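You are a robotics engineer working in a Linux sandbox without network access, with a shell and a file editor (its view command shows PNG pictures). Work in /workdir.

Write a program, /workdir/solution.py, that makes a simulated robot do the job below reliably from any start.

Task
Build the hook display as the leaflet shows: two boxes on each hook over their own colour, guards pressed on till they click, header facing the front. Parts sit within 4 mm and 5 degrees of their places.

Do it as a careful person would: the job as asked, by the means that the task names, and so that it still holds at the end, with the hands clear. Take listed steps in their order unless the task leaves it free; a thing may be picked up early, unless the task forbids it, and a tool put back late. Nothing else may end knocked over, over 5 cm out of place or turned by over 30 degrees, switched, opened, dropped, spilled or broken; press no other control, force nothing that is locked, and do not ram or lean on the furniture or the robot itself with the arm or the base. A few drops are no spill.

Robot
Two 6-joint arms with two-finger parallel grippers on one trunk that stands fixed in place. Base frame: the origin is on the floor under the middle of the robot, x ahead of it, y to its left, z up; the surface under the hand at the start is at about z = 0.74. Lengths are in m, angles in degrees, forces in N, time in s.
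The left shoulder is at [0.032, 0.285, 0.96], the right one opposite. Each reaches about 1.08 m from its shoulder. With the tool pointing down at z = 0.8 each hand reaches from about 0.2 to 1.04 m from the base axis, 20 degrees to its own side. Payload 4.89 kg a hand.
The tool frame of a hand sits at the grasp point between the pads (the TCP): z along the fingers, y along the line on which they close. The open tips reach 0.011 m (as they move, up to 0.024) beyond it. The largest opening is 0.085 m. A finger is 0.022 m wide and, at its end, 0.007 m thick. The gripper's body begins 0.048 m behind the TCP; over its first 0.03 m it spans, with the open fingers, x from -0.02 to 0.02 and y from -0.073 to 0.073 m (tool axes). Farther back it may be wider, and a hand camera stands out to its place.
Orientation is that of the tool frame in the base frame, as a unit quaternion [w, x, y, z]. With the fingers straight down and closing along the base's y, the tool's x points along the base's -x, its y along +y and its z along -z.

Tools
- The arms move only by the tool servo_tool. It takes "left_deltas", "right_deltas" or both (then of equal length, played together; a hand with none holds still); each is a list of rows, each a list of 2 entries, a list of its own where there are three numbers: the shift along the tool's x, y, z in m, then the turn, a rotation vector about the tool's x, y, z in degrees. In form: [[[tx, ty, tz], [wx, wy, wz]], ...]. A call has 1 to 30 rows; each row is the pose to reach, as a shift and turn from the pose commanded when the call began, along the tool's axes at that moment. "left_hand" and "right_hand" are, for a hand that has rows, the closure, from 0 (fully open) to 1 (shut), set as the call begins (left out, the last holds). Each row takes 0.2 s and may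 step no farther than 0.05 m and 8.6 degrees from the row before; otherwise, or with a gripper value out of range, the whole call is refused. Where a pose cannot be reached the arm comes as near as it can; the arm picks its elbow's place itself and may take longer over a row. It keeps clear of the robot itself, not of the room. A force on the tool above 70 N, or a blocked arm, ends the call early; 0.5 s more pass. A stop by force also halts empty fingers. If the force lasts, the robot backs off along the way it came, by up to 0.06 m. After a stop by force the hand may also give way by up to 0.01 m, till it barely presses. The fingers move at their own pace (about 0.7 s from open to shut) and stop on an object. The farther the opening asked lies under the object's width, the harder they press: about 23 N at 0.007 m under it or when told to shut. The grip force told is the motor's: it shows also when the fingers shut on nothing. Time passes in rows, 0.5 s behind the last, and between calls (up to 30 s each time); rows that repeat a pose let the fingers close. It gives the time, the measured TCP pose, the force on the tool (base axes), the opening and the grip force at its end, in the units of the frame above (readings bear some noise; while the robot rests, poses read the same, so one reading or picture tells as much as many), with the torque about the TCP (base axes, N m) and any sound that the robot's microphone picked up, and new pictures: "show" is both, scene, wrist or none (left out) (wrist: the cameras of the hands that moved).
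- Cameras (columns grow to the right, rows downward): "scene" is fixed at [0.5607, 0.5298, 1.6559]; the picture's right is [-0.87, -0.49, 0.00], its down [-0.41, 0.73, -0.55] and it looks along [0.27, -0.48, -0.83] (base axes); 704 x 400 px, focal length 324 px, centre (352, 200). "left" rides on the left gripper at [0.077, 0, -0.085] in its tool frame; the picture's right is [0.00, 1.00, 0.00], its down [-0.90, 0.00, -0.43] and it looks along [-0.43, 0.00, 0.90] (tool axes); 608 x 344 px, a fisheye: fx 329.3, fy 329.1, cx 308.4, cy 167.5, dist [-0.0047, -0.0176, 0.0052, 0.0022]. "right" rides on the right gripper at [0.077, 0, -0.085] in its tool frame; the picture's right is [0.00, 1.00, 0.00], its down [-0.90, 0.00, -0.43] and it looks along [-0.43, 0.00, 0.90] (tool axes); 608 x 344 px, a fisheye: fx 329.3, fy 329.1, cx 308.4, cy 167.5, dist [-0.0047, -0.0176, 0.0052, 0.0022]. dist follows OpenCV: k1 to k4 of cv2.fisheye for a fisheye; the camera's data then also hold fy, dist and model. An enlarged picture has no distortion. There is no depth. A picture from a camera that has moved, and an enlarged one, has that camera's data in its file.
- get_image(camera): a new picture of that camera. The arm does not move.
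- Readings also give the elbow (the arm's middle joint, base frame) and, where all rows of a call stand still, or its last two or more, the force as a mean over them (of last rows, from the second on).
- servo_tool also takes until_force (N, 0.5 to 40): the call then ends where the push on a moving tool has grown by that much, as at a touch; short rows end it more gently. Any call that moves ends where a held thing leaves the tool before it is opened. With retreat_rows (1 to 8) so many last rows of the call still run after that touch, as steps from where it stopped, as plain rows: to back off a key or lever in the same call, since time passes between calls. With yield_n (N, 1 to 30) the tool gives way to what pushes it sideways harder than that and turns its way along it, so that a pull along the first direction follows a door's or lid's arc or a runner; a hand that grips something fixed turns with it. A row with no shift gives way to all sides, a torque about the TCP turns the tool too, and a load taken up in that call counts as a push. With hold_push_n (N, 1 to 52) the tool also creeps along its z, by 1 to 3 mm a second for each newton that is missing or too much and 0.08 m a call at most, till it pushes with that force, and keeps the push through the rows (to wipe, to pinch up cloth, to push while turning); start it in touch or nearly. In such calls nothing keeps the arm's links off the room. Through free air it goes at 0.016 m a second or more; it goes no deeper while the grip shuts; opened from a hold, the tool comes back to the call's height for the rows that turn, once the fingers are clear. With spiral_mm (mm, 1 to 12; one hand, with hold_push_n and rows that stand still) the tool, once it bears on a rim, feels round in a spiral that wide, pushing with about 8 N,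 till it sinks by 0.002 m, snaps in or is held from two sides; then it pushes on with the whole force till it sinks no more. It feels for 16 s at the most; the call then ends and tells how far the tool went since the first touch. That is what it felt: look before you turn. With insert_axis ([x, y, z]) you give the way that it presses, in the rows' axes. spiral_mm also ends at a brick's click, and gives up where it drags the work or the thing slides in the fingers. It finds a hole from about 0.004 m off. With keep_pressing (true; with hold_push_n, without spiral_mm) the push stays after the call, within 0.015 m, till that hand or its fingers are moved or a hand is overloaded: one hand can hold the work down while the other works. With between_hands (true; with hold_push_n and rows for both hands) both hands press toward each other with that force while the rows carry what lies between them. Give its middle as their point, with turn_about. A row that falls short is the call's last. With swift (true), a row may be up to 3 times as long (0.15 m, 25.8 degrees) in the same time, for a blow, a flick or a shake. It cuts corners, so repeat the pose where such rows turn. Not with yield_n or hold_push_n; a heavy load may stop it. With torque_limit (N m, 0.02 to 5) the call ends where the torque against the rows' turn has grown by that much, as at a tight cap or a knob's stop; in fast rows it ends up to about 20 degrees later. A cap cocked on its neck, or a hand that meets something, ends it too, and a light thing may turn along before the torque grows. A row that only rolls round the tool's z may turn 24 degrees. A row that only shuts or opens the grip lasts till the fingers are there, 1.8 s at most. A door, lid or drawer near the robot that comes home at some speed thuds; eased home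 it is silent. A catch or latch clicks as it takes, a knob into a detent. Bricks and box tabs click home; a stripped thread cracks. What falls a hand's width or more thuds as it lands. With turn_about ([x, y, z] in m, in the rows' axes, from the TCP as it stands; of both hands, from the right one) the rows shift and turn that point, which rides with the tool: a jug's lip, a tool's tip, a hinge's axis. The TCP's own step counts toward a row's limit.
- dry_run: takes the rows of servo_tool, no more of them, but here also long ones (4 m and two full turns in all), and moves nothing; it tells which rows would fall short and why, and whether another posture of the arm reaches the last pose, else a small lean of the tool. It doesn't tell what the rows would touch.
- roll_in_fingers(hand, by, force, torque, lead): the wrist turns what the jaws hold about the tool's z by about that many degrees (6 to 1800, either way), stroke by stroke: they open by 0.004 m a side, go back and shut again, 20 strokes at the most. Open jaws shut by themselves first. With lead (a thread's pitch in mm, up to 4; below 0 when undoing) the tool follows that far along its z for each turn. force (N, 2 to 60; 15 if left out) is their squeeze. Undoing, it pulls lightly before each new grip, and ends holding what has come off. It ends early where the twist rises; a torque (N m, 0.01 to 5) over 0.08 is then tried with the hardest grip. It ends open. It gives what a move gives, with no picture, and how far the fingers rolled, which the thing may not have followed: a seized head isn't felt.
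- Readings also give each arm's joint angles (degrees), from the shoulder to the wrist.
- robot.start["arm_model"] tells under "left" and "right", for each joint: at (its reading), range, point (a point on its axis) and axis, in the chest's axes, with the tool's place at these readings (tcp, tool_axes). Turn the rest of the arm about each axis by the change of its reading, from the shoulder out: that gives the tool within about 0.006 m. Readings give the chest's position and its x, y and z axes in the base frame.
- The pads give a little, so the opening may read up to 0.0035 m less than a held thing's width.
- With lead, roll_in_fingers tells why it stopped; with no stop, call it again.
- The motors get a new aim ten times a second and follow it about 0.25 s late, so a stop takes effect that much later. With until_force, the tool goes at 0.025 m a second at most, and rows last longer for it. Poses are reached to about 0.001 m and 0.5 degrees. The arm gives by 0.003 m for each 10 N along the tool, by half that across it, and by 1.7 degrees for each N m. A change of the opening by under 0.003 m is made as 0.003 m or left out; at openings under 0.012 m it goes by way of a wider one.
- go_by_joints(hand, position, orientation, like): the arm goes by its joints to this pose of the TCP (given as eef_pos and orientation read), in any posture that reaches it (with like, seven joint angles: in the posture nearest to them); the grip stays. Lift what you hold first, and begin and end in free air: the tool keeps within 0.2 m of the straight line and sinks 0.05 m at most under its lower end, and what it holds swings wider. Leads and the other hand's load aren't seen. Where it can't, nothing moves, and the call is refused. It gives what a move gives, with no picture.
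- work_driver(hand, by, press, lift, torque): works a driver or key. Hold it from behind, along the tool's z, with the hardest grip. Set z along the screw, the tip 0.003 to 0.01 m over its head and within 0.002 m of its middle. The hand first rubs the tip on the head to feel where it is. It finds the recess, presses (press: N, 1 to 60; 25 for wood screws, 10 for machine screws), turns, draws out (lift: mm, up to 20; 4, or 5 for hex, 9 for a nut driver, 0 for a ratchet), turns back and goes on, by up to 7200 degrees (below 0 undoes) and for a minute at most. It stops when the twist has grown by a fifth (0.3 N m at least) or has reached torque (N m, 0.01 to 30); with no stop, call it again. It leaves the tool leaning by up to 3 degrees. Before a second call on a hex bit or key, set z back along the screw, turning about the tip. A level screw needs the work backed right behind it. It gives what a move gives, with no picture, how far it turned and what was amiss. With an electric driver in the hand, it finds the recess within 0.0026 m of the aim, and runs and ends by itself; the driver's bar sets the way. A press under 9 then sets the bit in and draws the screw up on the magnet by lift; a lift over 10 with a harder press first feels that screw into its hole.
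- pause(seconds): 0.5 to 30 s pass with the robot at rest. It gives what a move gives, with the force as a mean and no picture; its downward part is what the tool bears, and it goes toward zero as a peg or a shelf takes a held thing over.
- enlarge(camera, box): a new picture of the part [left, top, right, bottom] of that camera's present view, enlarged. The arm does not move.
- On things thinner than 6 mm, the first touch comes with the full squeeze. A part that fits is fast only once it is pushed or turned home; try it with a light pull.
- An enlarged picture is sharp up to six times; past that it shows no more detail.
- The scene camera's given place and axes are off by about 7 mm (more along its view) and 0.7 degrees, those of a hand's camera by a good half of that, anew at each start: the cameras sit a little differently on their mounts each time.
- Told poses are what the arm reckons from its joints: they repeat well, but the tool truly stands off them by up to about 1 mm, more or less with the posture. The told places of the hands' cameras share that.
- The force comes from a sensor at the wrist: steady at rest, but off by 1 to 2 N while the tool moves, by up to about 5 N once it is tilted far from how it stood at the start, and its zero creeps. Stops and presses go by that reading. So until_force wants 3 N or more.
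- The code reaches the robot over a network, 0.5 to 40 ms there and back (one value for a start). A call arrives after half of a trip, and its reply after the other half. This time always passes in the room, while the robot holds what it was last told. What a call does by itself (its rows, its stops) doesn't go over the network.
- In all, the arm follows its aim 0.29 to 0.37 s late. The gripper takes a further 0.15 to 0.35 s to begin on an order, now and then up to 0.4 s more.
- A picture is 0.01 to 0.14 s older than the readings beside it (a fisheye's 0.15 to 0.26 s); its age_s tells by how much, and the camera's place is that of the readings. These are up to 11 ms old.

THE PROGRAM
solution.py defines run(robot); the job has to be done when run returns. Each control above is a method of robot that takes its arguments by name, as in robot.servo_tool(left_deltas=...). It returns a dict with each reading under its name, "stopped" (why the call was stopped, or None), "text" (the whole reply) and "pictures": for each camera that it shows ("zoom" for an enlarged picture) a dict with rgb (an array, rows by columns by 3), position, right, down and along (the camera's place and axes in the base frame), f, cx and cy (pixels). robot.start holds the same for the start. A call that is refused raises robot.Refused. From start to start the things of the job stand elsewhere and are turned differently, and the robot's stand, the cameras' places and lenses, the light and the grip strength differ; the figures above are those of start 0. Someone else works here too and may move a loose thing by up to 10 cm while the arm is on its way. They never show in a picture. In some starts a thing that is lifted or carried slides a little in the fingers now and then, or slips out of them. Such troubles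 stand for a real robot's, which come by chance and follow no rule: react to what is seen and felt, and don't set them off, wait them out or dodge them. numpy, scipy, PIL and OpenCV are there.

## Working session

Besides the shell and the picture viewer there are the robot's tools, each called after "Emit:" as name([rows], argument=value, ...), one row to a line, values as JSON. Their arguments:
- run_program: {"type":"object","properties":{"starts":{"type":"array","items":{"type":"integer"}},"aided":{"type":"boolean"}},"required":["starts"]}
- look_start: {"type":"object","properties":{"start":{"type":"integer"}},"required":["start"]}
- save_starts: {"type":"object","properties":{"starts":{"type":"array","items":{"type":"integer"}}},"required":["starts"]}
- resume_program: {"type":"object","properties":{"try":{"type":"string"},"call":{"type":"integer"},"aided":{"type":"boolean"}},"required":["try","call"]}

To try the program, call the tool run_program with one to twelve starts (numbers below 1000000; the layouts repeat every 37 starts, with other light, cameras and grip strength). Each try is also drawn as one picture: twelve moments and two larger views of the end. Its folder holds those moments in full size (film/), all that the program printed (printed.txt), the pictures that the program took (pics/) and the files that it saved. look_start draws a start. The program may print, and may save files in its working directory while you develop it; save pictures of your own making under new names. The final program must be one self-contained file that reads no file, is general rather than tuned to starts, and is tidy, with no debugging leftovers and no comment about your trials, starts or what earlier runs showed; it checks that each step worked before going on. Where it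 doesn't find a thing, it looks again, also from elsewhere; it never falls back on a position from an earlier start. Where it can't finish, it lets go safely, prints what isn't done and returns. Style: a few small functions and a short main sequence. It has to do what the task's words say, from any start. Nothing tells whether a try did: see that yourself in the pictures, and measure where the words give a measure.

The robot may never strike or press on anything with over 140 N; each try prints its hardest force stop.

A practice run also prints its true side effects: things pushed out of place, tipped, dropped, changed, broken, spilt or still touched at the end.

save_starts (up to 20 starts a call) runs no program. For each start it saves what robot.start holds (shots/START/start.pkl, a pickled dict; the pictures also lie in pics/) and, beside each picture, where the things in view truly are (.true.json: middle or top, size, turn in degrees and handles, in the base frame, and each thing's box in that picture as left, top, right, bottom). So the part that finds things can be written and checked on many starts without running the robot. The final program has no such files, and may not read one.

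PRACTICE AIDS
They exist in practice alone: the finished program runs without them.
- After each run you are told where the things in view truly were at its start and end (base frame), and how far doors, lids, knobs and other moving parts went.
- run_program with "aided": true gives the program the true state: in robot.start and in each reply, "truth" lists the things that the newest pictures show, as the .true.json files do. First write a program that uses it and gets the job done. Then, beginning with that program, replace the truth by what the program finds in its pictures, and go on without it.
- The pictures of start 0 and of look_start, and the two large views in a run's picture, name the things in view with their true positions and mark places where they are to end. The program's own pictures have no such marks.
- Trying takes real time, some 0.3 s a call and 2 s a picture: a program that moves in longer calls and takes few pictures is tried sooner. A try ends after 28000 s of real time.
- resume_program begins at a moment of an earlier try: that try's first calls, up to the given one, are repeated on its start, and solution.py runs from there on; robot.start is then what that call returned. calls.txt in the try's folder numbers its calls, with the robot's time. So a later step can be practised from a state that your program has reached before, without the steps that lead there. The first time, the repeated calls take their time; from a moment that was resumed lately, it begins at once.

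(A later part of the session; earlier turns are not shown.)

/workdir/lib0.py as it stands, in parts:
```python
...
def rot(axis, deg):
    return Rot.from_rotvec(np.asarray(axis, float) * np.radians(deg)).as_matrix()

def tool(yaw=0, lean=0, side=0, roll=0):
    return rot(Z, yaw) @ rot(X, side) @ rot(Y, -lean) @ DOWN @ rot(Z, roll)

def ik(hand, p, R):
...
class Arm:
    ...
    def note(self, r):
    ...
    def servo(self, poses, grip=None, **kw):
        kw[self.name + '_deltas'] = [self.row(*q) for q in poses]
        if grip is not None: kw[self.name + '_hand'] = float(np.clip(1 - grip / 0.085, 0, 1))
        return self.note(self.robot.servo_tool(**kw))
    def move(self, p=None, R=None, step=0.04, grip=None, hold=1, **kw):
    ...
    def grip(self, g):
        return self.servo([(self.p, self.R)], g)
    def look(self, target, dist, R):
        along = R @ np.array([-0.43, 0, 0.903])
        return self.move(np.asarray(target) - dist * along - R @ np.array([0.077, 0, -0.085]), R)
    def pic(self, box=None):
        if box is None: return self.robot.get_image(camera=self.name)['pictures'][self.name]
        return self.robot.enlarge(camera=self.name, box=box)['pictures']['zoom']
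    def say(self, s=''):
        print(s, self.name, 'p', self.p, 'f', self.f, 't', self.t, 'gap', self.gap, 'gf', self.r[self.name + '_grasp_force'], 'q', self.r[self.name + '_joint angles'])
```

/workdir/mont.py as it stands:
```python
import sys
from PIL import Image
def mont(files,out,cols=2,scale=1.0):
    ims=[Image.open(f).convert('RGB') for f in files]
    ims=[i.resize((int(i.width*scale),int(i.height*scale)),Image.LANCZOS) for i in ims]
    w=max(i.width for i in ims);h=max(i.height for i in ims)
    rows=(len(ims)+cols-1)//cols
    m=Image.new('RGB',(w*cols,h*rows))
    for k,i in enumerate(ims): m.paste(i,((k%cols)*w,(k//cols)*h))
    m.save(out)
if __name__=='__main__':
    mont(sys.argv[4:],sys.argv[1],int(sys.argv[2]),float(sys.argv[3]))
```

```bash
cd /workdir && sed -n '/^def run/,$p' runs/006_start5/solution.py; grep -n "def " runs/006_start5/solution.py; sed -n 1,100p runs/006_start5/calls.txt | awk '{printf "%s:%s ",$1,$4}'
```

```text
def run(robot):
    L, R = Arm(robot, 'left'), Arm(robot, 'right')
    slot = np.array([0.835, -0.05, 0.756])
    gh = np.array([-0.034, 0, -0.031]) - 0.014 * tool(0, 25)[:, 2]
    def hang_hook(k):
        o = slot + [0, 0.076 * k, 0.160]
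        R.move(o + gh + [-0.02, 0, 0.05], tool(0, 25)); R.move(o + gh + [-0.006, 0, 0.024], tool(0, 25)); R.say('before')
        r = R.move(o + gh + [0.004, 0, 0.024], step=0.002, until_force=3); R.say('touch')
        r = R.move(R.p + [-0.0003, 0, -0.03], step=0.004, until_force=5); R.say('down'); print(tail(r))
        R.grip(0.02); R.move(R.p - 0.06 * R.R[:, 2])
    hang_hook(1)
    for k, y in ((0, -0.294), (-1, -0.344)):
        o = np.array([0.839, y, 0.799])
        R.move(o + gh + 0.17 * Z, tool(0, 25)); R.move(o + gh + 0.04 * Z, tool(0, 25)); R.move(o + gh, step=0.015); R.grip(0); R.move(R.p + 0.05 * Z, step=0.015); R.move(R.p + [-0.04, 0, 0.1])
        hang_hook(k)
    R.look(slot + [-0.03, 0, 0.13], 0.2, tool(0, 45)); R.pic()
    R.move([0.6, -0.4, 1.05], tool(0, 0), grip=0.04)
    # box
    for (x, y, yaw, k, dx) in ((0.691, 0.261, 3, 1, -0.024), (0.777, 0.339, -65, 1, -0.048)):
        T = tool(yaw, 35); o = np.array([x, y, 0.74]); g = np.array([0, 0, 0.056]) - 0.008 * tool(0, 35)[:, 2]
        L.move(o + rot(Z, yaw) @ g + 0.15 * Z, T, grip=0.066); L.move(o + rot(Z, yaw) @ g + 0.07 * Z, T); L.pic()
        L.move(o + rot(Z, yaw) @ g, T, step=0.02); L.say('at box'); L.grip(0.046); L.say('grip'); L.move(L.p + 0.15 * Z); L.say('up'); L.pic()
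        o = slot + [0, 0.076 * k, 0.129 - 0.0805]
        L.move(o + g + [-0.12, 0, 0.08], tool(0, 35)); L.move(o + g + [-0.10, 0, 0], tool(0, 35)); L.pic()
        r = L.move(o + g + [dx, 0, 0], step=0.005, until_force=4); L.say('in'); L.pic()
        r = L.move(L.p - 0.01 * Z, step=0.002, until_force=3); L.say('down')
        L.grip(0.06); L.move(L.p - 0.07 * L.R[:, 2]); L.pic()
    L.move([0.6, 0.35, 1.05], tool(0, 0), grip=0.085)
    # guard
    o = np.array([0.683, -0.222, 0.74])
    R.move(o + [0, 0, 0.1], tool(0, 0)); R.move(o + [0, 0, 0.06], tool(0, 0)); R.pic(); R.move(o + [0, 0, 0.029], step=0.01); R.grip(0); R.say('guard'); R.move(R.p + 0.15 * Z); R.pic()
    R.move([0.62, -0.05, 1.0], tool(90, 80)); R.say(); R.pic()
    L.look(R.p + [0, 0.02, 0], 0.15, tool(-90, 60)); L.say(); L.pic([258, 110, 358, 210])
    L.move([0.6, 0.35, 1.05], tool(0, 0), grip=0.085)
    R.move([0.66, -0.126, 0.95], tool(0, 90)); R.say(); R.move([0.70, -0.126, 0.885], tool(0, 90)); R.say(); R.pic()
10:def rot(axis, deg):
13:def tool(yaw=0, lean=0, side=0, roll=0):
16:def ik(hand, p, R):
36:    def __init__(self, robot, name):
39:    def note(self, r):
48:    def row(self, p, R):
50:    def servo(self, poses, grip=None, **kw):
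54:    def move(self, p=None, R=None, step=0.04, grip=None, hold=1, **kw):
65:    def grip(self, g):
67:    def look(self, target, dist, R):
70:    def pic(self, box=None):
73:    def say(self, s=''):
75:def truth(r, name): return [t for t in r['truth'] if t['name'] == name]
76:def tail(r): return r['text'].split('chest axes')[1][60:], [k for k in r if 'sound' in k and print(k, r[k])]
77:def run(robot):
81:    def hang_hook(k):
1:servo_tool 2:servo_tool 3:servo_tool 4:servo_tool 5:get_image 6:servo_tool 7:get_image 8:servo_tool 9:servo_tool 10:get_image 11:servo_tool 12:get_image 13:servo_tool 14:servo_tool 15:get_image 16:get_image 17:servo_tool 18:servo_tool 19:servo_tool 20:get_image 21:servo_tool 22:get_image 23:servo_tool 24:get_image 25:servo_tool 26:get_image 27:servo_tool 28:get_image 29:servo_tool 30:get_image 31:enlarge 32:servo_tool 33:servo_tool 34:servo_tool 35:servo_tool 36:servo_tool 37:servo_tool 38:servo_tool 39:servo_tool 40:servo_tool 41:servo_tool 42:servo_tool 43:servo_tool 44:servo_tool 45:servo_tool 46:servo_tool 47:servo_tool 48:servo_tool 49:servo_tool 50:servo_tool 51:servo_tool 52:servo_tool 53:servo_tool 54:servo_tool 55:servo_tool 56:servo_tool 57:servo_tool 58:servo_tool 59:servo_tool 60:servo_tool 61:servo_tool 62:servo_tool 63:servo_tool 64:get_image 65:servo_tool 66:servo_tool 67:servo_tool 68:get_image 69:servo_tool 70:servo_tool 71:servo_tool 72:get_image 73:servo_tool 74:servo_tool 75:get_image 76:servo_tool 77:get_image 78:servo_tool 79:servo_tool 80:servo_tool 81:get_image 82:servo_tool 83:servo_tool 84:get_image 85:servo_tool 86:servo_tool 87:servo_tool 88:get_image 89:servo_tool 90:servo_tool 91:get_image 92:servo_tool 93:get_image 94:servo_tool 95:servo_tool 96:servo_tool 97:get_image 98:servo_tool 99:servo_tool 100:servo_tool 
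```

```bash
cd /workdir && sed -n '/^def run/,$p' runs/005_start5/solution.py | head -30; python3 - <<'E'
from lib0 import *
for s in (0,20,40,60):
    print(s, ik('left',[0.835,0.0,0.973],tool(90,s)), ik('left',[0.835,0.0,0.973],tool(-90,-s)), ik('left',[0.835,0.0,0.973],tool(-90,s)))
print(ik('right',[0.683,-0.222,0.77],tool(0,-30)), ik('right',[0.72,-0.05,0.89],tool(0,60)))
E
```

```text
def run(robot):
    L, R = Arm(robot, 'left'), Arm(robot, 'right')
    st = robot.start
    pan = truth(st, 'peg panel')[0]; foot = np.array(truth(st, 'display foot')[0]['centre'])
    yaw = pan['yaw'] + 90; A = rot(Z, yaw); o = np.array(pan['centre'][:2] + [0.746])
    g = np.array([-0.0012, -0.038, 0.1857])
    T = tool(yaw, 45)
    R.move(o + A @ g - 0.07 * T[:, 2], T, grip=0.042); R.move(o + A @ g - 0.04 * T[:, 2], T)
    R.move(o + A @ g, T, step=0.015); R.say('at tab')
    R.grip(0.0); R.say('gripped'); R.pic()
    R.move(R.p + 0.07 * Z, step=0.015); R.say('lifted'); R.pic()
    slot = np.array([foot[0] + 0.040, foot[1], 0.756])
    R.move(slot + g + 0.06 * Z, tool(0, 45)); R.move(slot + g + 0.04 * Z, tool(0, 45)); R.say('over'); R.pic()
    r = R.move(slot + g - 0.012 * Z, step=0.005, until_force=6); R.say('down'); print(r['text'][-400:]); R.pic()
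    R.grip(0.042); R.move(R.p - 0.06 * R.R[:, 2]); R.pic()
    robot.get_image(camera='scene')
    hooks = truth(st, 'display hook')
    h = hooks[0]; yaw = h['yaw'] + 90; A = rot(Z, yaw); T = tool(yaw, 25)
    o = np.array(h['centre'][:2] + [0.799]) + A @ [0.039, 0, 0]
    g = np.array([-0.034, 0, -0.031]) - 0.014 * tool(0, 25)[:, 2]
    R.move(R.p + [-0.05, 0, 0.05]); R.move(o + A @ g + 0.15 * Z, T, grip=0.02)
    R.move(o + A @ g + 0.05 * Z, T); R.pic(); R.move(o + A @ g, T, step=0.015); R.say('at rod'); R.pic()
    R.grip(0); R.say('gripped'); R.pic()
    R.move(R.p + 0.05 * Z, step=0.01); R.say('lifted'); R.pic()
    R.move([0.68, -0.1, 1.0], tool(0, 25)); R.pic()
    L.look(R.p + [0.02, 0, -0.01], 0.2, tool(-90, 60)); L.say(); L.pic(); L.pic([208, 60, 408, 260])
    L.move([0.6, 0.35, 1.1], tool(0, 0))
0 (array([ 19.7111,  65.8054,   0.    ,  12.2965,  78.1019,  90.    , 109.7111]), np.float64(0.004691642288533027)) (array([ 19.7111,  65.8054,   0.    ,  12.2965,  78.1019,  90.    , -70.2889]), np.float64(0.004691642288533027)) (array([ 19.7111,  65.8054,   0.    ,  12.2965,  78.1019,  90.    , -70.2889]), np.float64(0.004691642288533027))
20 (array([ 24.6325,  72.6033,   0.    ,   0.    ,  63.9772, 108.1133, 116.01  ]), np.float64(-0.037233163984154105)) (array([ 24.6325,  72.6033,   0.    ,   0.    ,  63.9772, 108.1133, -63.99  ]), np.float64(-0.037233163984154105)) (array([ 14.3933,  53.8946,   0.    ,  38.8904,  97.9546,  70.6532, -74.725 ]), np.float64(0.04652301810705117))
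40 (array([ 28.6204,  74.7291,   0.    ,   0.    ,  52.8323, 124.35  , 125.4636]), np.float64(-0.0778065519686637)) (array([ 28.6204,  74.7291,   0.    ,   0.    ,  52.8323, 124.35  , -54.5364]), np.float64(-0.0778065519686637)) (array([  9.4225,  50.2141,   0.    ,  52.6377, 110.6737,  50.6456, -77.7766]), np.float64(0.08454370606940609))
60 (array([ 31.3765,  77.6149,   0.    ,   0.    ,  35.5705, 137.6788, 140.6521]), np.float64(-0.12000672497908471)) (array([ 31.3765,  77.6149,   0.    ,   0.    ,  35.5705, 137.6788, -39.3479]), np.float64(-0.12000672497908471)) (array([  5.5849,  51.1096,   0.    ,  61.3017, 121.9793,  30.4678, -78.9344]), np.float64(0.1139418482914778))
(array([ 4.8793, 51.3582,  0.    , 68.6332, 90.0814, 87.5626,  4.2282]), np.float64(0.1419546000900488)) (array([ 26.1113,  45.5055,   0.    , 102.093 , 204.8586, 112.4051,  13.7701]), np.float64(0.30272020001656075))
```

```bash
cd /workdir && cat > exp.py <<'E'
def tail(r): return r['text'].split('chest axes')[1][55:].strip()[:200], [(k, r[k]) for k in r if 'sound' in k]
def run(robot):
    L, R = Arm(robot, 'left'), Arm(robot, 'right')
    st = robot.start
    pan = [t for t in st['truth'] if t['name']=='peg panel'][0]
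    yaw = pan['yaw'] + 90; A = rot(Z, yaw); o = np.array(pan['centre'][:2] + [0.746])
    g = np.array([-0.0012, -0.038, 0.1857]); T = tool(yaw, 45)
    R.move(o + A @ g - 0.07 * T[:, 2], T, grip=0.042); R.move(o + A @ g, T, step=0.015); R.grip(0.0)
    R.move(R.p + 0.07 * Z, step=0.015)
    slot = np.array([0.835, -0.05, 0.756])
    R.move(slot + g + 0.06 * Z, tool(0, 45)); R.move(slot + g + 0.04 * Z, tool(0, 45))
    r = R.move(slot + g - 0.004 * Z, step=0.005, until_force=8); R.say('down')
    R.grip(0.042); R.move(R.p - 0.06 * R.R[:, 2])
    gh = np.array([-0.034, 0, -0.031]) - 0.014 * tool(0, 25)[:, 2]
    for k, y in ((1, -0.244), (0, -0.294), (-1, -0.344)):
        o = np.array([0.839, y, 0.799])
        R.move(o + gh + 0.19 * Z, tool(0, 25), grip=0.02); R.move(o + gh + 0.04 * Z, tool(0, 25)); R.move(o + gh, step=0.015); R.grip(0); R.move(R.p + 0.05 * Z, step=0.015); R.move(R.p + [-0.04, 0, 0.1])
        o = slot + [0, 0.076 * k, 0.160]
        R.move(o + gh + [-0.02, 0, 0.05], tool(0, 25)); R.move(o + gh + [-0.006, 0, 0.024], tool(0, 25)); R.move(o + gh + [0.0005, 0, 0.024], step=0.003)
        R.move(R.p + [0, 0, -0.027], step=0.004, until_force=8); R.say('down')
        R.grip(0.02); R.move(R.p - 0.06 * R.R[:, 2])
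    R.move([0.65, -0.25, 1.0], tool(0, 0), grip=0.04)
    L.move([0.8, 0.14, 0.95], tool(-90, 30)); L.look(slot + [-0.05, 0.076, 0.13], 0.22, tool(-90, 64.5)); L.pic([208, 68, 408, 268])
    for (x, y), k in zip(((0.683, -0.222), (0.72, -0.27)), (1, 0)):
        o = np.array([t['centre'] for t in sorted((t for t in st['truth'] if t['name']=='tip guard'), key=lambda t: np.hypot(t['centre'][0]-x, t['centre'][1]-y))][0]); o[2] = 0.74
        T = tool(0, -30); p = o + 0.012 * Z - 0.019 * T[:, 2]
        R.move(p + 0.1 * Z, T, grip=0.04); R.move(p, step=0.015); R.grip(0); R.say('guard'); R.pic(); R.move(R.p + 0.1 * Z)
        tip = slot + [-0.0855, 0.076 * k, 0.128]; T = tool(0, 60)
        p = tip - 0.012 * X - 0.019 * T[:, 2]
        R.move(p - 0.03 * X, T); R.pic(); R.move(p - 0.003 * X); R.say('front'); L.pic([208, 68, 408, 268])
        for i in range(0, 30, 2):
            r = R.servo([(p + i * 0.001 * X, T)] * 2); print(i, R.p - p, R.f, tail(r))
            if R.f[0] < -19: break
        L.pic([208, 68, 408, 268])
        R.grip(0.035); R.move(R.p - 0.04 * X); L.pic([208, 68, 408, 268])
        R.move([0.65, -0.25, 1.0], tool(0, 0), grip=0.04)
E
cat lib0.py exp.py > solution.py
```

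```text
(no output)
```

Emit:
run_program(starts=[5], aided=true)

```text
start 5: the program ran to its end; ended at 144 s after 102 calls; force stops 0; side effects: none; picture: runs/011_start5/film.png
truly, at the start (base frame, m): peg panel middle [0.994, -0.21, 0.835], turned -101.0 degrees; header sign middle [0.922, 0.211, 0.768], turned -58.0 degrees; display hook middle [0.8, -0.244, 0.779], turned -90.0 degrees; lens wipes box middle [0.691, 0.261, 0.787], turned -87.0 degrees; lens wipes box middle [0.777, 0.339, 0.787], turned -155.0 degrees; display hook middle [0.8, -0.294, 0.779], turned -90.0 degrees; shoe wipes box middle [0.746, 0.217, 0.787], turned -56.0 degrees; shoe wipes box middle [0.775, 0.123, 0.787], turned -91.0 degrees; display hook middle [0.8, -0.344, 0.779], turned -90.0 degrees; stain wipes box middle [0.707, 0.143, 0.787], turned 177.0 degrees; stain wipes box middle [0.822, 0.259, 0.787], turned -70.0 degrees; tip guard middle [0.683, -0.222, 0.75], turned 144.0 degrees; tip guard middle [0.721, -0.27, 0.75], turned -96.0 degrees; tip guard middle [0.784, -0.431, 0.75], turned -86.0 degrees; hook rest middle [0.828, -0.294, 0.768], turned -90.0 degrees; display foot middle [0.795, -0.05, 0.763], turned -90.0 degrees
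truly, at the end (base frame, m): peg panel middle [0.837, -0.05, 0.846], turned -91.0 degrees; header sign middle [0.922, 0.211, 0.768], turned -58.0 degrees; display hook middle [0.798, 0.027, 0.895], turned -91.0 degrees; lens wipes box middle [0.691, 0.261, 0.787], turned -87.0 degrees; lens wipes box middle [0.777, 0.339, 0.787], turned -155.0 degrees; display hook middle [0.797, -0.05, 0.895], turned -91.0 degrees; shoe wipes box middle [0.746, 0.217, 0.787], turned -56.0 degrees; shoe wipes box middle [0.775, 0.123, 0.787], turned -91.0 degrees; display hook middle [0.796, -0.125, 0.895], turned -91.0 degrees; stain wipes box middle [0.707, 0.143, 0.787], turned 177.0 degrees; stain wipes box middle [0.822, 0.259, 0.787], turned -70.0 degrees; tip guard middle [0.755, 0.028, 0.883], turned 87.0 degrees; tip guard middle [0.754, -0.049, 0.883], turned -91.0 degrees; tip guard middle [0.784, -0.431, 0.75], turned -86.0 degrees; display foot middle [0.797, -0.049, 0.763], turned -91.0 degrees; hook rest middle [0.828, -0.294, 0.768], turned -90.0 degrees
.7, 42.3, 0.0, 83.9, 170.0, 102.5, 12.8]
down right p [0.7956 0.0268 0.8976] f [-1.2  1.7  3.9] t [-0.23 -0.23 -0.12] gap 0.0043 gf 39.0 q [25.3, 48.0, 0.0, 67.3, 138.6, 100.7, 23.1]
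down right p [ 0.7957 -0.0494  0.8975] f [-1.7  1.6  4.6] t [-0.24 -0.27 -0.11] gap 0.0043 gf 38.6 q [19.9, 43.0, 0.0, 76.9, 143.7, 98.4, 18.1]
down right p [ 0.7956 -0.1264  0.8976] f [-0.9  2.   3. ] t [-0.26 -0.22 -0.14] gap 0.0043 gf 38.5 q [13.8, 38.8, 0.0, 84.8, 148.3, 95.7, 12.6]
guard right p [ 0.6929 -0.2225  0.7692] f [-1.  -1.4  2. ] t [ 0.16 -0.28 -0.09] gap 0.0177 gf 42.9 q [4.7, 52.8, 0.0, 65.9, 88.6, 87.5, 4.2]
front right p [0.7182 0.0263 0.8937] f [-1.1  2.9 -3. ] t [-0.18 -0.44 -0.4 ] gap 0.0177 gf 43.1 q [32.6, 48.8, 0.0, 93.1, 197.6, 117.6, 17.7]
0 [0.0003 0.     0.0002] [-1.7  2.9 -3.4] ('', [])
2 [ 0.0022  0.0002 -0.0005] [-1.6  3.7 -3. ] ('', [])
4 [ 0.0033 -0.0001 -0.0005] [-0.7  2.5 -3.3] ('', [])
6 [ 0.0065 -0.0005  0.0005] [-0.9  2.8 -3.2] ('', [])
8 [ 0.0075  0.0004 -0.0007] [-1.3  2.6 -2.6] ('', [])
10 [0.0106 0.0002 0.0008] [-0.8  2.9 -3. ] ('', [])
12 [0.0117 0.0001 0.0001] [-3.   3.4 -2. ] ('1.0]]', [])
14 [0.0124 0.0001 0.0002] [-7.3  3.4 -1.4] ('1.0]]', [])
16 [0.0137 0.0005 0.0003] [-14.6   2.7  -0.7] ('1.0]]', [])
18 [0.017  0.0001 0.0015] [-15.1   3.8   0.2] ('1.0]]\nheard: snap', [])
20 [0.0189 0.0006 0.0016] [-18.1   4.    4.9] ('1.0]]', [])
22 [0.0215 0.0011 0.0014] [-19.9   5.5   6.9] ('.0001, 1.0]]', [])
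guard right p [ 0.731  -0.2701  0.7685] f [-1.1 -1.1  1.9] t [ 0.12 -0.28 -0.06] gap 0.018 gf 42.7 q [1.1, 56.4, 0.0, 58.8, 85.1, 89.5, 0.9]
front right p [ 0.7189 -0.0503  0.8926] f [-0.9  2.8 -3.6] t [-0.17 -0.5  -0.38] gap 0.018 gf 43.0 q [26.1, 45.0, 0.0, 102.4, 204.5, 112.3, 13.8]
0 [-0.0002 -0.0003  0.0003] [-1.1  2.7 -3.5] ('', [])
2 [0.0019 0.0002 0.0001] [-1.2  2.9 -3.8] ('', [])
4 [0.0041 0.0003 0.0004] [-0.9  2.3 -2.6] ('', [])
6 [ 0.0058  0.0001 -0.0004] [-1.7  3.9 -2.3] ('', [])
8 [0.0077 0.0002 0.0002] [-3.7  4.  -2.1] ('1.0]]', [])
10 [ 0.0105  0.0001 -0.0006] [-1.2  3.6 -1.8] ('', [])
12 [ 0.0122 -0.0004  0.0003] [-1.6  3.1 -2.7] ('', [])
14 [ 0.0139 -0.0004  0.0004] [-2.1  3.9 -2.2] ('1.0]]', [])
16 [0.0151 0.0009 0.0002] [-4.2  4.2 -2.5] ('1.0]]', [])
18 [0.0165 0.0002 0.0007] [-9.5  4.4 -1.3] ('.0001, 1.0]]\nheard: snap', [])
20 [0.0178 0.0006 0.0007] [-15.4   3.8  -0.1] ('1.0]]', [])
22 [0.021  0.0006 0.0019] [-18.5   5.1   3.9] ('.0001, 1.0]]', [])
24 [0.0226 0.0005 0.0025] [-22.1   5.2   9.1] ('.0001, 1.0]]', [])
```

```bash
cd /workdir && ls runs/011_start5/pics/*.png && python3 mont.py v/m.png 3 0.7 runs/011_start5/pics/*zoom.png
```

```text
runs/011_start5/pics/000_left.png
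runs/011_start5/pics/000_right.png
runs/011_start5/pics/000_scene.png
runs/011_start5/pics/062_zoom.png
runs/011_start5/pics/067_right.png
runs/011_start5/pics/071_right.png
runs/011_start5/pics/073_zoom.png
runs/011_start5/pics/088_zoom.png
runs/011_start5/pics/092_zoom.png
runs/011_start5/pics/098_right.png
runs/011_start5/pics/102_right.png
runs/011_start5/pics/104_zoom.png
runs/011_start5/pics/120_zoom.png
runs/011_start5/pics/123_zoom.png
```

View /workdir/v/m.png

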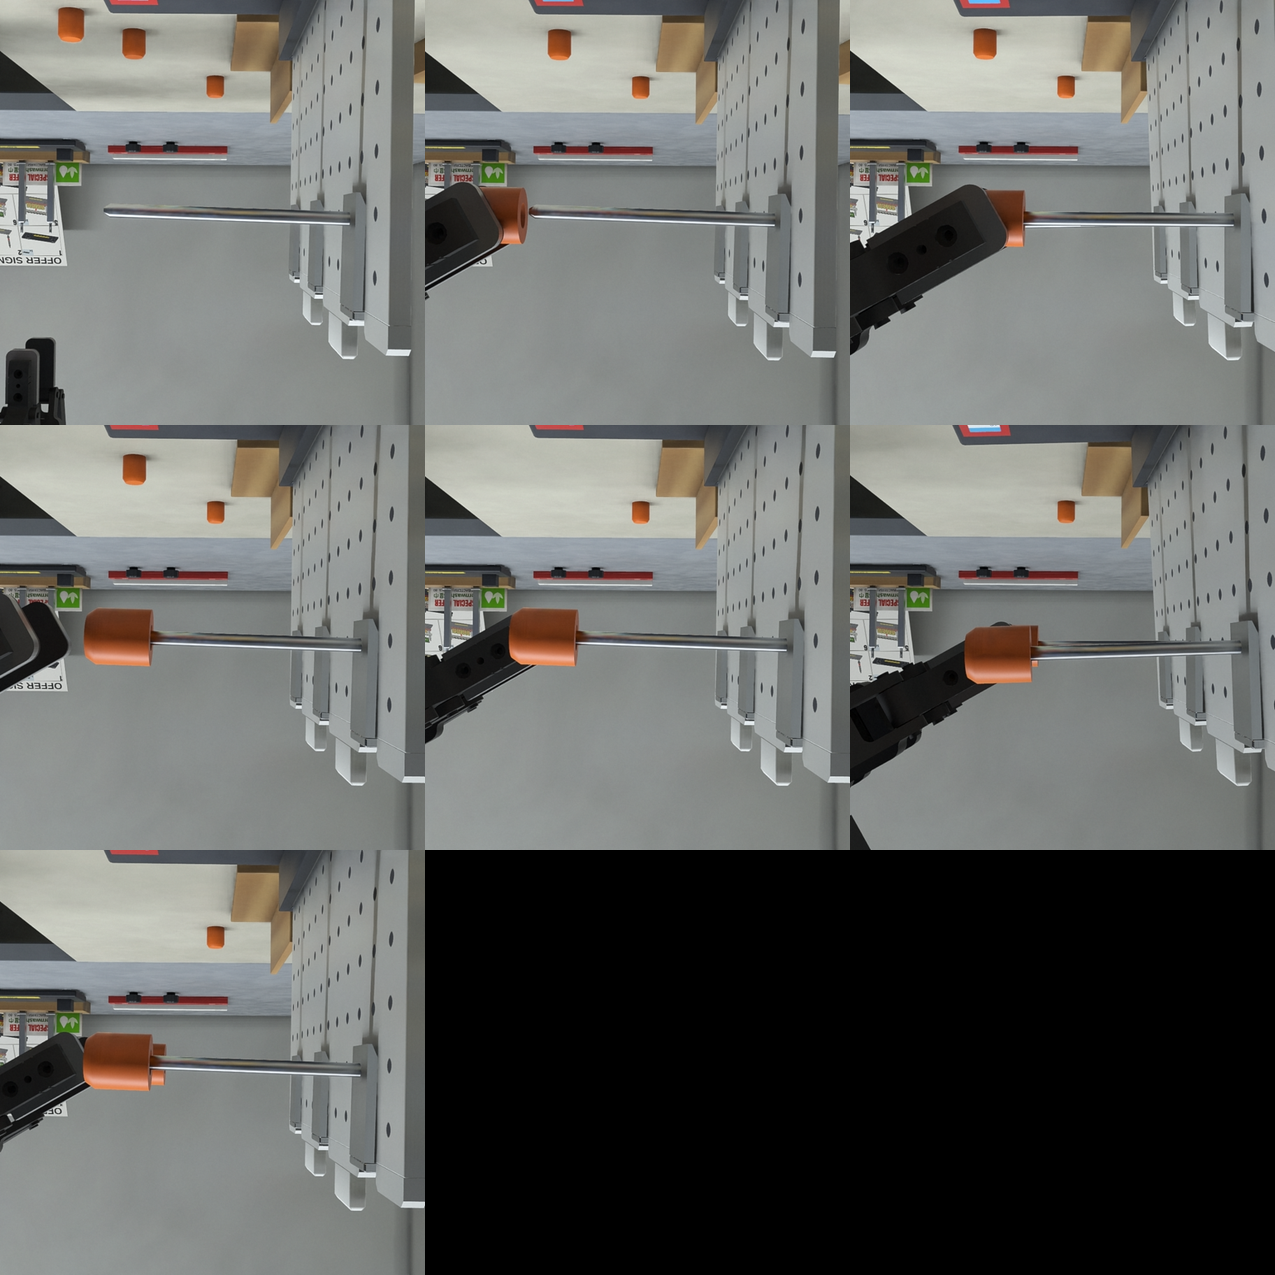

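```bash
cd /workdir && tail -3 runs/011_start5/calls.txt && cat > exp.py <<'E'
def tail(r): return r['text'].split('chest axes')[1][55:].strip()[:200], [(k, r[k]) for k in r if 'sound' in k]
def run(robot):
    L, R = Arm(robot, 'left'), Arm(robot, 'right')
    print(list(robot.start))
    z = [[0,0,0],[0,0,0]]
    for i in range(6):
        R.note(robot.servo_tool(right_deltas=[[[0.002*(-1)**i,0,0],[0,0,0]]])); print(R.p, R.r['right_orientation'])
    R.move([0.7, -0.2, 0.95], tool(0,0)); R.look([0.837,-0.05,0.93], 0.25, tool(90, 64.5)); R.say()
    L.move([0.7, 0.25, 1.0])
    o = np.array([0.922, 0.211, 0.74]); A = rot(Z, 32); T = tool(-58, 25); g = np.array([0, 0.03, 0.052])
    L.move(o + A @ g + 0.1 * Z, T, grip=0.03); L.move(o + A @ g, step=0.015); L.grip(0); L.say('grip'); L.move(L.p + 0.25 * Z); L.say('up')
    o = np.array([0.837, -0.05, 0.921]); T = tool(-91, 25)
    L.move(o + g + 0.04 * Z, T); L.move(o + g + 0.02 * Z, T); L.say('over'); R.pic([208, 68, 408, 268]); L.pic()
    for i in range(16, -8, -2):
        r = L.servo([(o + g + i * 0.001 * Z, T)] * 2); print(i, L.p - o - g, L.f, tail(r))
        if L.f[2] > 12: break
    for i in range(3):
        L.note(robot.servo_tool(left_deltas=[z, z])); print(L.p - o - g, L.f)
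    R.pic([208, 68, 408, 268])
    L.grip(0.03); L.move(L.p + 0.07 * Z); R.pic([208, 68, 408, 268])
    R.move([0.6, -0.25, 1.0], tool(0, 0))
    L.move([0.65, 0.1, 1.05]); L.look([0.837,-0.05,0.9], 0.3, tool(0, 45)); L.pic([158, 18, 458, 318])
E
cat lib0.py exp.py > solution.py
```

```text
100 141.7 s servo_tool
101 141.7 s enlarge
102 144.3 s servo_tool
```

Emit:
resume_program(try="011_start5", call=102, aided=true)

```text
start 5: the program ran to its end; ended at 197 s after 40 calls; force stops 0; side effects: none; picture: runs/012_start5/film.png
truly, at the start (base frame, m): peg panel middle [0.994, -0.21, 0.835], turned -101.0 degrees; header sign middle [0.922, 0.211, 0.768], turned -58.0 degrees; display hook middle [0.8, -0.244, 0.779], turned -90.0 degrees; lens wipes box middle [0.691, 0.261, 0.787], turned -87.0 degrees; lens wipes box middle [0.777, 0.339, 0.787], turned -155.0 degrees; display hook middle [0.8, -0.294, 0.779], turned -90.0 degrees; shoe wipes box middle [0.746, 0.217, 0.787], turned -56.0 degrees; shoe wipes box middle [0.775, 0.123, 0.787], turned -91.0 degrees; display hook middle [0.8, -0.344, 0.779], turned -90.0 degrees; stain wipes box middle [0.707, 0.143, 0.787], turned 177.0 degrees; stain wipes box middle [0.822, 0.259, 0.787], turned -70.0 degrees; tip guard middle [0.683, -0.222, 0.75], turned 144.0 degrees; tip guard middle [0.721, -0.27, 0.75], turned -96.0 degrees; tip guard middle [0.784, -0.431, 0.75], turned -86.0 degrees; hook rest middle [0.828, -0.294, 0.768], turned -90.0 degrees; display foot middle [0.795, -0.05, 0.763], turned -90.0 degrees
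truly, at the end (base frame, m): peg panel middle [0.837, -0.05, 0.845], turned -91.0 degrees; header sign middle [0.836, -0.049, 0.949], turned -91.0 degrees; display hook middle [0.799, 0.027, 0.895], turned -91.0 degrees; lens wipes box middle [0.691, 0.261, 0.787], turned -87.0 degrees; lens wipes box middle [0.777, 0.339, 0.787], turned -155.0 degrees; display hook middle [0.797, -0.05, 0.895], turned -91.0 degrees; shoe wipes box middle [0.746, 0.217, 0.787], turned -56.0 degrees; shoe wipes box middle [0.775, 0.123, 0.787], turned -91.0 degrees; display hook middle [0.796, -0.125, 0.895], turned -91.0 degrees; stain wipes box middle [0.707, 0.143, 0.787], turned 177.0 degrees; stain wipes box middle [0.822, 0.259, 0.787], turned -70.0 degrees; tip guard middle [0.755, 0.028, 0.883], turned 87.0 degrees; tip guard middle [0.754, -0.049, 0.883], turned -91.0 degrees; tip guard middle [0.784, -0.431, 0.75], turned -86.0 degrees; display foot middle [0.797, -0.049, 0.763], turned -91.0 degrees; hook rest middle [0.828, -0.294, 0.768], turned -90.0 degrees
['stopped', 'text', 'clock', 'left_eef_pos', 'left_orientation', 'left_ft_force', 'left_wrist_torque', 'left_finger_gap', 'left_grasp_force', 'left_joint angles', 'left_elbow', 'right_eef_pos', 'right_orientation', 'right_ft_force', 'right_wrist_torque', 'right_finger_gap', 'right_grasp_force', 'right_joint angles', 'right_elbow', "right joints allow a turn about the tool's z of", 'chest position', 'chest axes', 'truth', 'pictures', 'arm_model']
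[ 0.6479 -0.2495  1.0005] [0.002, -0.004, 1.0, -0.001]
[ 0.6499 -0.2499  1.0003] [0.002, -0.004, 1.0, -0.001]
[ 0.6481 -0.2497  1.0005] [0.002, -0.004, 1.0, -0.001]
[ 0.6502 -0.25    1.0005] [0.002, -0.004, 1.0, -0.001]
[ 0.6484 -0.2497  1.0005] [0.002, -0.004, 1.0, -0.001]
[ 0.6502 -0.25    1.0005] [0.002, -0.004, 1.0, -0.001]
 right p [ 0.8374 -0.1909  0.9629] f [-2.9 -1.9 -1.7] t [ 0.3  -0.18 -0.34] gap 0.0409 gf 0.0 q [-9.1, 46.6, 0.0, 66.5, 95.2, 26.9, -109.7]
grip left p [0.9061 0.2366 0.7921] f [ 0.2 -0.4  0.8] t [0.05 0.   0.06] gap 0.0041 gf 39.2 q [-2.8, 56.6, 0.0, 64.9, 134.3, 67.9, -58.7]
up left p [0.9069 0.2364 1.0418] f [ 0.5 -0.3 -1.4] t [-0.01  0.04  0.04] gap 0.0041 gf 39.1 q [-2.8, 44.7, 0.0, 48.8, 106.2, 68.0, -58.7]
over left p [ 0.8375 -0.0195  0.993 ] f [ 0.  -0.4 -0.3] t [ 0.08 -0.04  0.05] gap 0.0041 gf 38.9 q [14.4, 55.0, 0.0, 35.2, 96.1, 66.0, -75.3]
16 [-0.0008 -0.0004  0.0156] [-0.3  0.1 -0.1] ('', [])
14 [0.0006 0.0002 0.0138] [-0.4 -0.1  0. ] ('', [])
12 [-0.0002  0.0005  0.012 ] [-0.8 -0.2 -0.5] ('', [])
10 [ 0.0005 -0.0006  0.0102] [-0.3  0.3  0.4] ('', [])
8 [-0.0006  0.0006  0.0078] [-0.6 -0.1 -0.2] ('', [])
6 [ 0.0004 -0.0001  0.0067] [-0.5  1.1 -0.2] ('', [])
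4 [ 0.0001 -0.0004  0.0033] [-0.2  0.2 -0.3] ('', [])
2 [-0.0006  0.      0.0018] [-0.6  0.5  0.2] ('', [])
0 [ 0.0003 -0.0003  0.0013] [-0.5  0.1  0.6] ('', [])
-2 [0.0001 0.0007 0.0002] [-0.8 -1.3  5.5] ('1.0]]', [])
-4 [0.0007 0.0007 0.0002] [-1.   1.2 10.5] ('.0001, 1.0]]', [])
-6 [-0.0002  0.0006  0.0002] [-0.6  0.6 22.2] ('.0001, 1.0]]', [])
[-0.0002  0.0006  0.0002] [-0.3  0.7 22.4]
[-0.0002  0.0006  0.0002] [-0.5  0.5 22.5]
[-0.0002  0.0006  0.0002] [-0.6  0.7 22.3]
```

```bash
cd /workdir && ls runs/012_start5/pics/*.png | tail -6 && python3 mont.py v/m.png 3 0.75 $(ls runs/012_start5/pics/*.png | tail -5)
```

```text
runs/012_start5/pics/144_zoom.png
runs/012_start5/pics/145_left.png
runs/012_start5/pics/163_zoom.png
runs/012_start5/pics/166_zoom.png
runs/012_start5/pics/171_zoom.png
```

View /workdir/v/m.png

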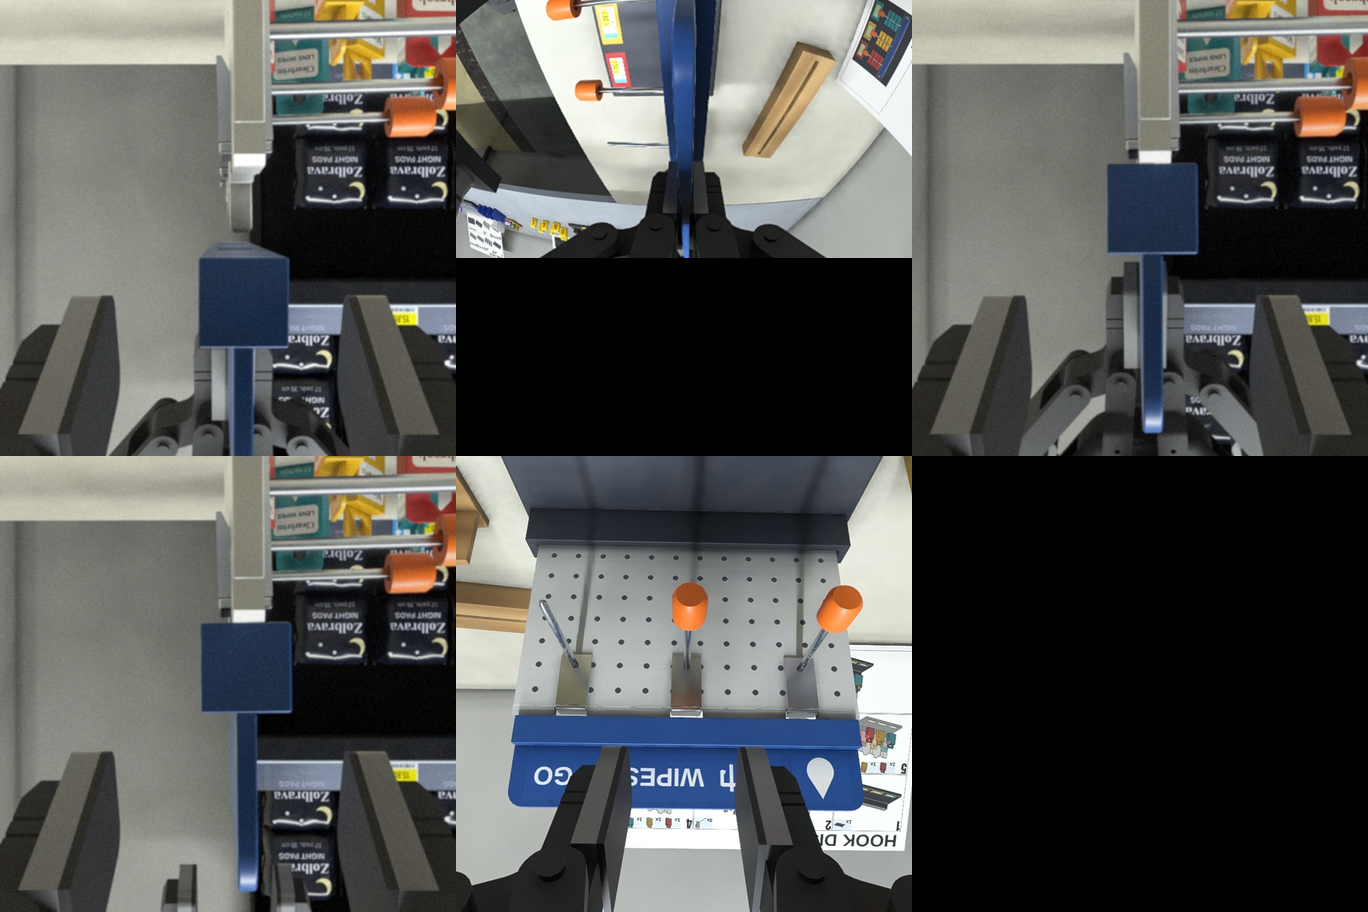

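View /workdir/runs/003_start7/pics/007_zoom.png

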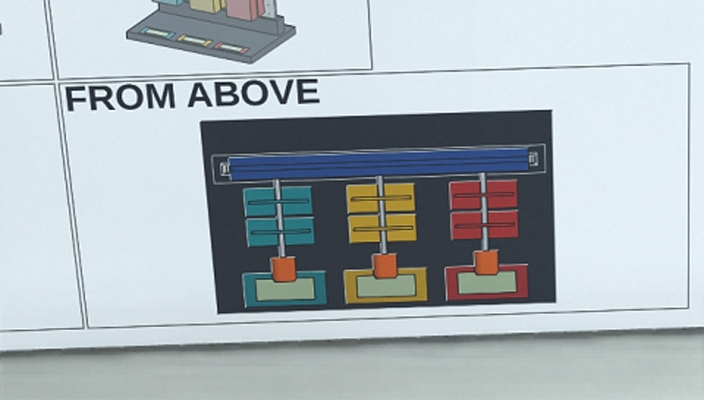

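```bash
cd /workdir && python3 - <<'E'
import cv2, numpy as np
im=cv2.imread('runs/003_start7/pics/007_zoom.png')
g=cv2.cvtColor(im,cv2.COLOR_BGR2GRAY).astype(np.float32)
def edge(p,q):
    p,q=np.array(p,float),np.array(q,float); d=(q-p)/np.linalg.norm(q-p); n=np.array([d[1],-d[0]]); pts=[]
    for t in np.linspace(.1,.9,40):
        s=np.arange(-5,5,.1); P=p+(q-p)*t+s[:,None]*n
        v=cv2.remap(g,P[None,:,0].astype('f'),P[None,:,1].astype('f'),cv2.INTER_LINEAR)[0]
        i=np.argmin(abs(v-(v[0]+v[-1])/2)); pts.append(P[i])
    l=cv2.fitLine(np.array(pts,'f'),cv2.DIST_HUBER,0,.01,.01).ravel(); return np.cross([l[2],l[3],1],[l[2]+l[0],l[3]+l[1],1])
c=[(200,121),(551,109),(556,302),(218,313)]
L=[edge(c[i],c[(i+1)%4]) for i in range(4)]
C=np.array([(lambda x:x[:2]/x[2])(np.cross(L[i-1],L[i])) for i in range(4)],'f'); print(C)
s=5
H=cv2.getPerspectiveTransform(C,np.array([(0,0),(256*s,0),(256*s,156*s),(0,156*s)],'f'))
o=cv2.warpPerspective(im,H,(256*s,156*s),flags=cv2.INTER_CUBIC)
for x in range(0,-111,-10):
    y=int((38-x)*s); cv2.line(o,(0,y),(430,y),(255,0,255),1); cv2.putText(o,str(x),(0,y-2),0,.5,(255,255,255),1)
cv2.imwrite('v/m.png',o)
for col in (128-16,128+16,128+76+16):
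    v=o[:,col*s-8:col*s+8].mean(1)[:,2]; d=np.abs(np.gradient(v))
    print([round(38-i/s,1) for i in range(2,len(d)-2) if d[i]>4 and d[i]==d[i-2:i+3].max()])
E
```

```text
[[199.18297  120.440445]
 [551.2322   108.99516 ]
 [555.76013  302.1347  ]
 [217.11362  313.4884  ]]
[36.2, 11.8, 10.6, 9.8, 8.2, -9.0, -10.2, -11.8, -16.0, -17.4, -25.2, -25.4, -26.8, -27.8, -29.4, -37.8, -38.4, -40.8, -50.2, -51.6, -52.8, -54.2, -60.8, -62.2, -85.0, -86.4, -89.4, -91.2, -107.0, -109.0, -112.6, -113.2]
[11.8, 9.4, 8.2, 7.6, -3.2, -8.8, -10.2, -12.4, -16.2, -25.4, -26.6, -28.0, -30.0, -38.2, -38.8, -40.6, -42.6, -48.8, -50.2, -51.4, -52.8, -54.0, -62.4, -84.8, -86.8, -89.8, -91.2, -92.6, -108.0, -109.6, -113.0, -116.6]
[36.4, 11.6, 10.4, 9.2, 8.0, 6.6, 2.2, 1.0, -10.6, -11.8, -16.0, -18.0, -25.6, -26.8, -28.2, -29.6, -37.6, -38.4, -40.8, -42.8, -50.6, -51.8, -53.2, -54.4, -62.6, -84.2, -84.8, -89.0, -91.6, -106.0, -107.4, -108.8, -112.4, -117.4]
```

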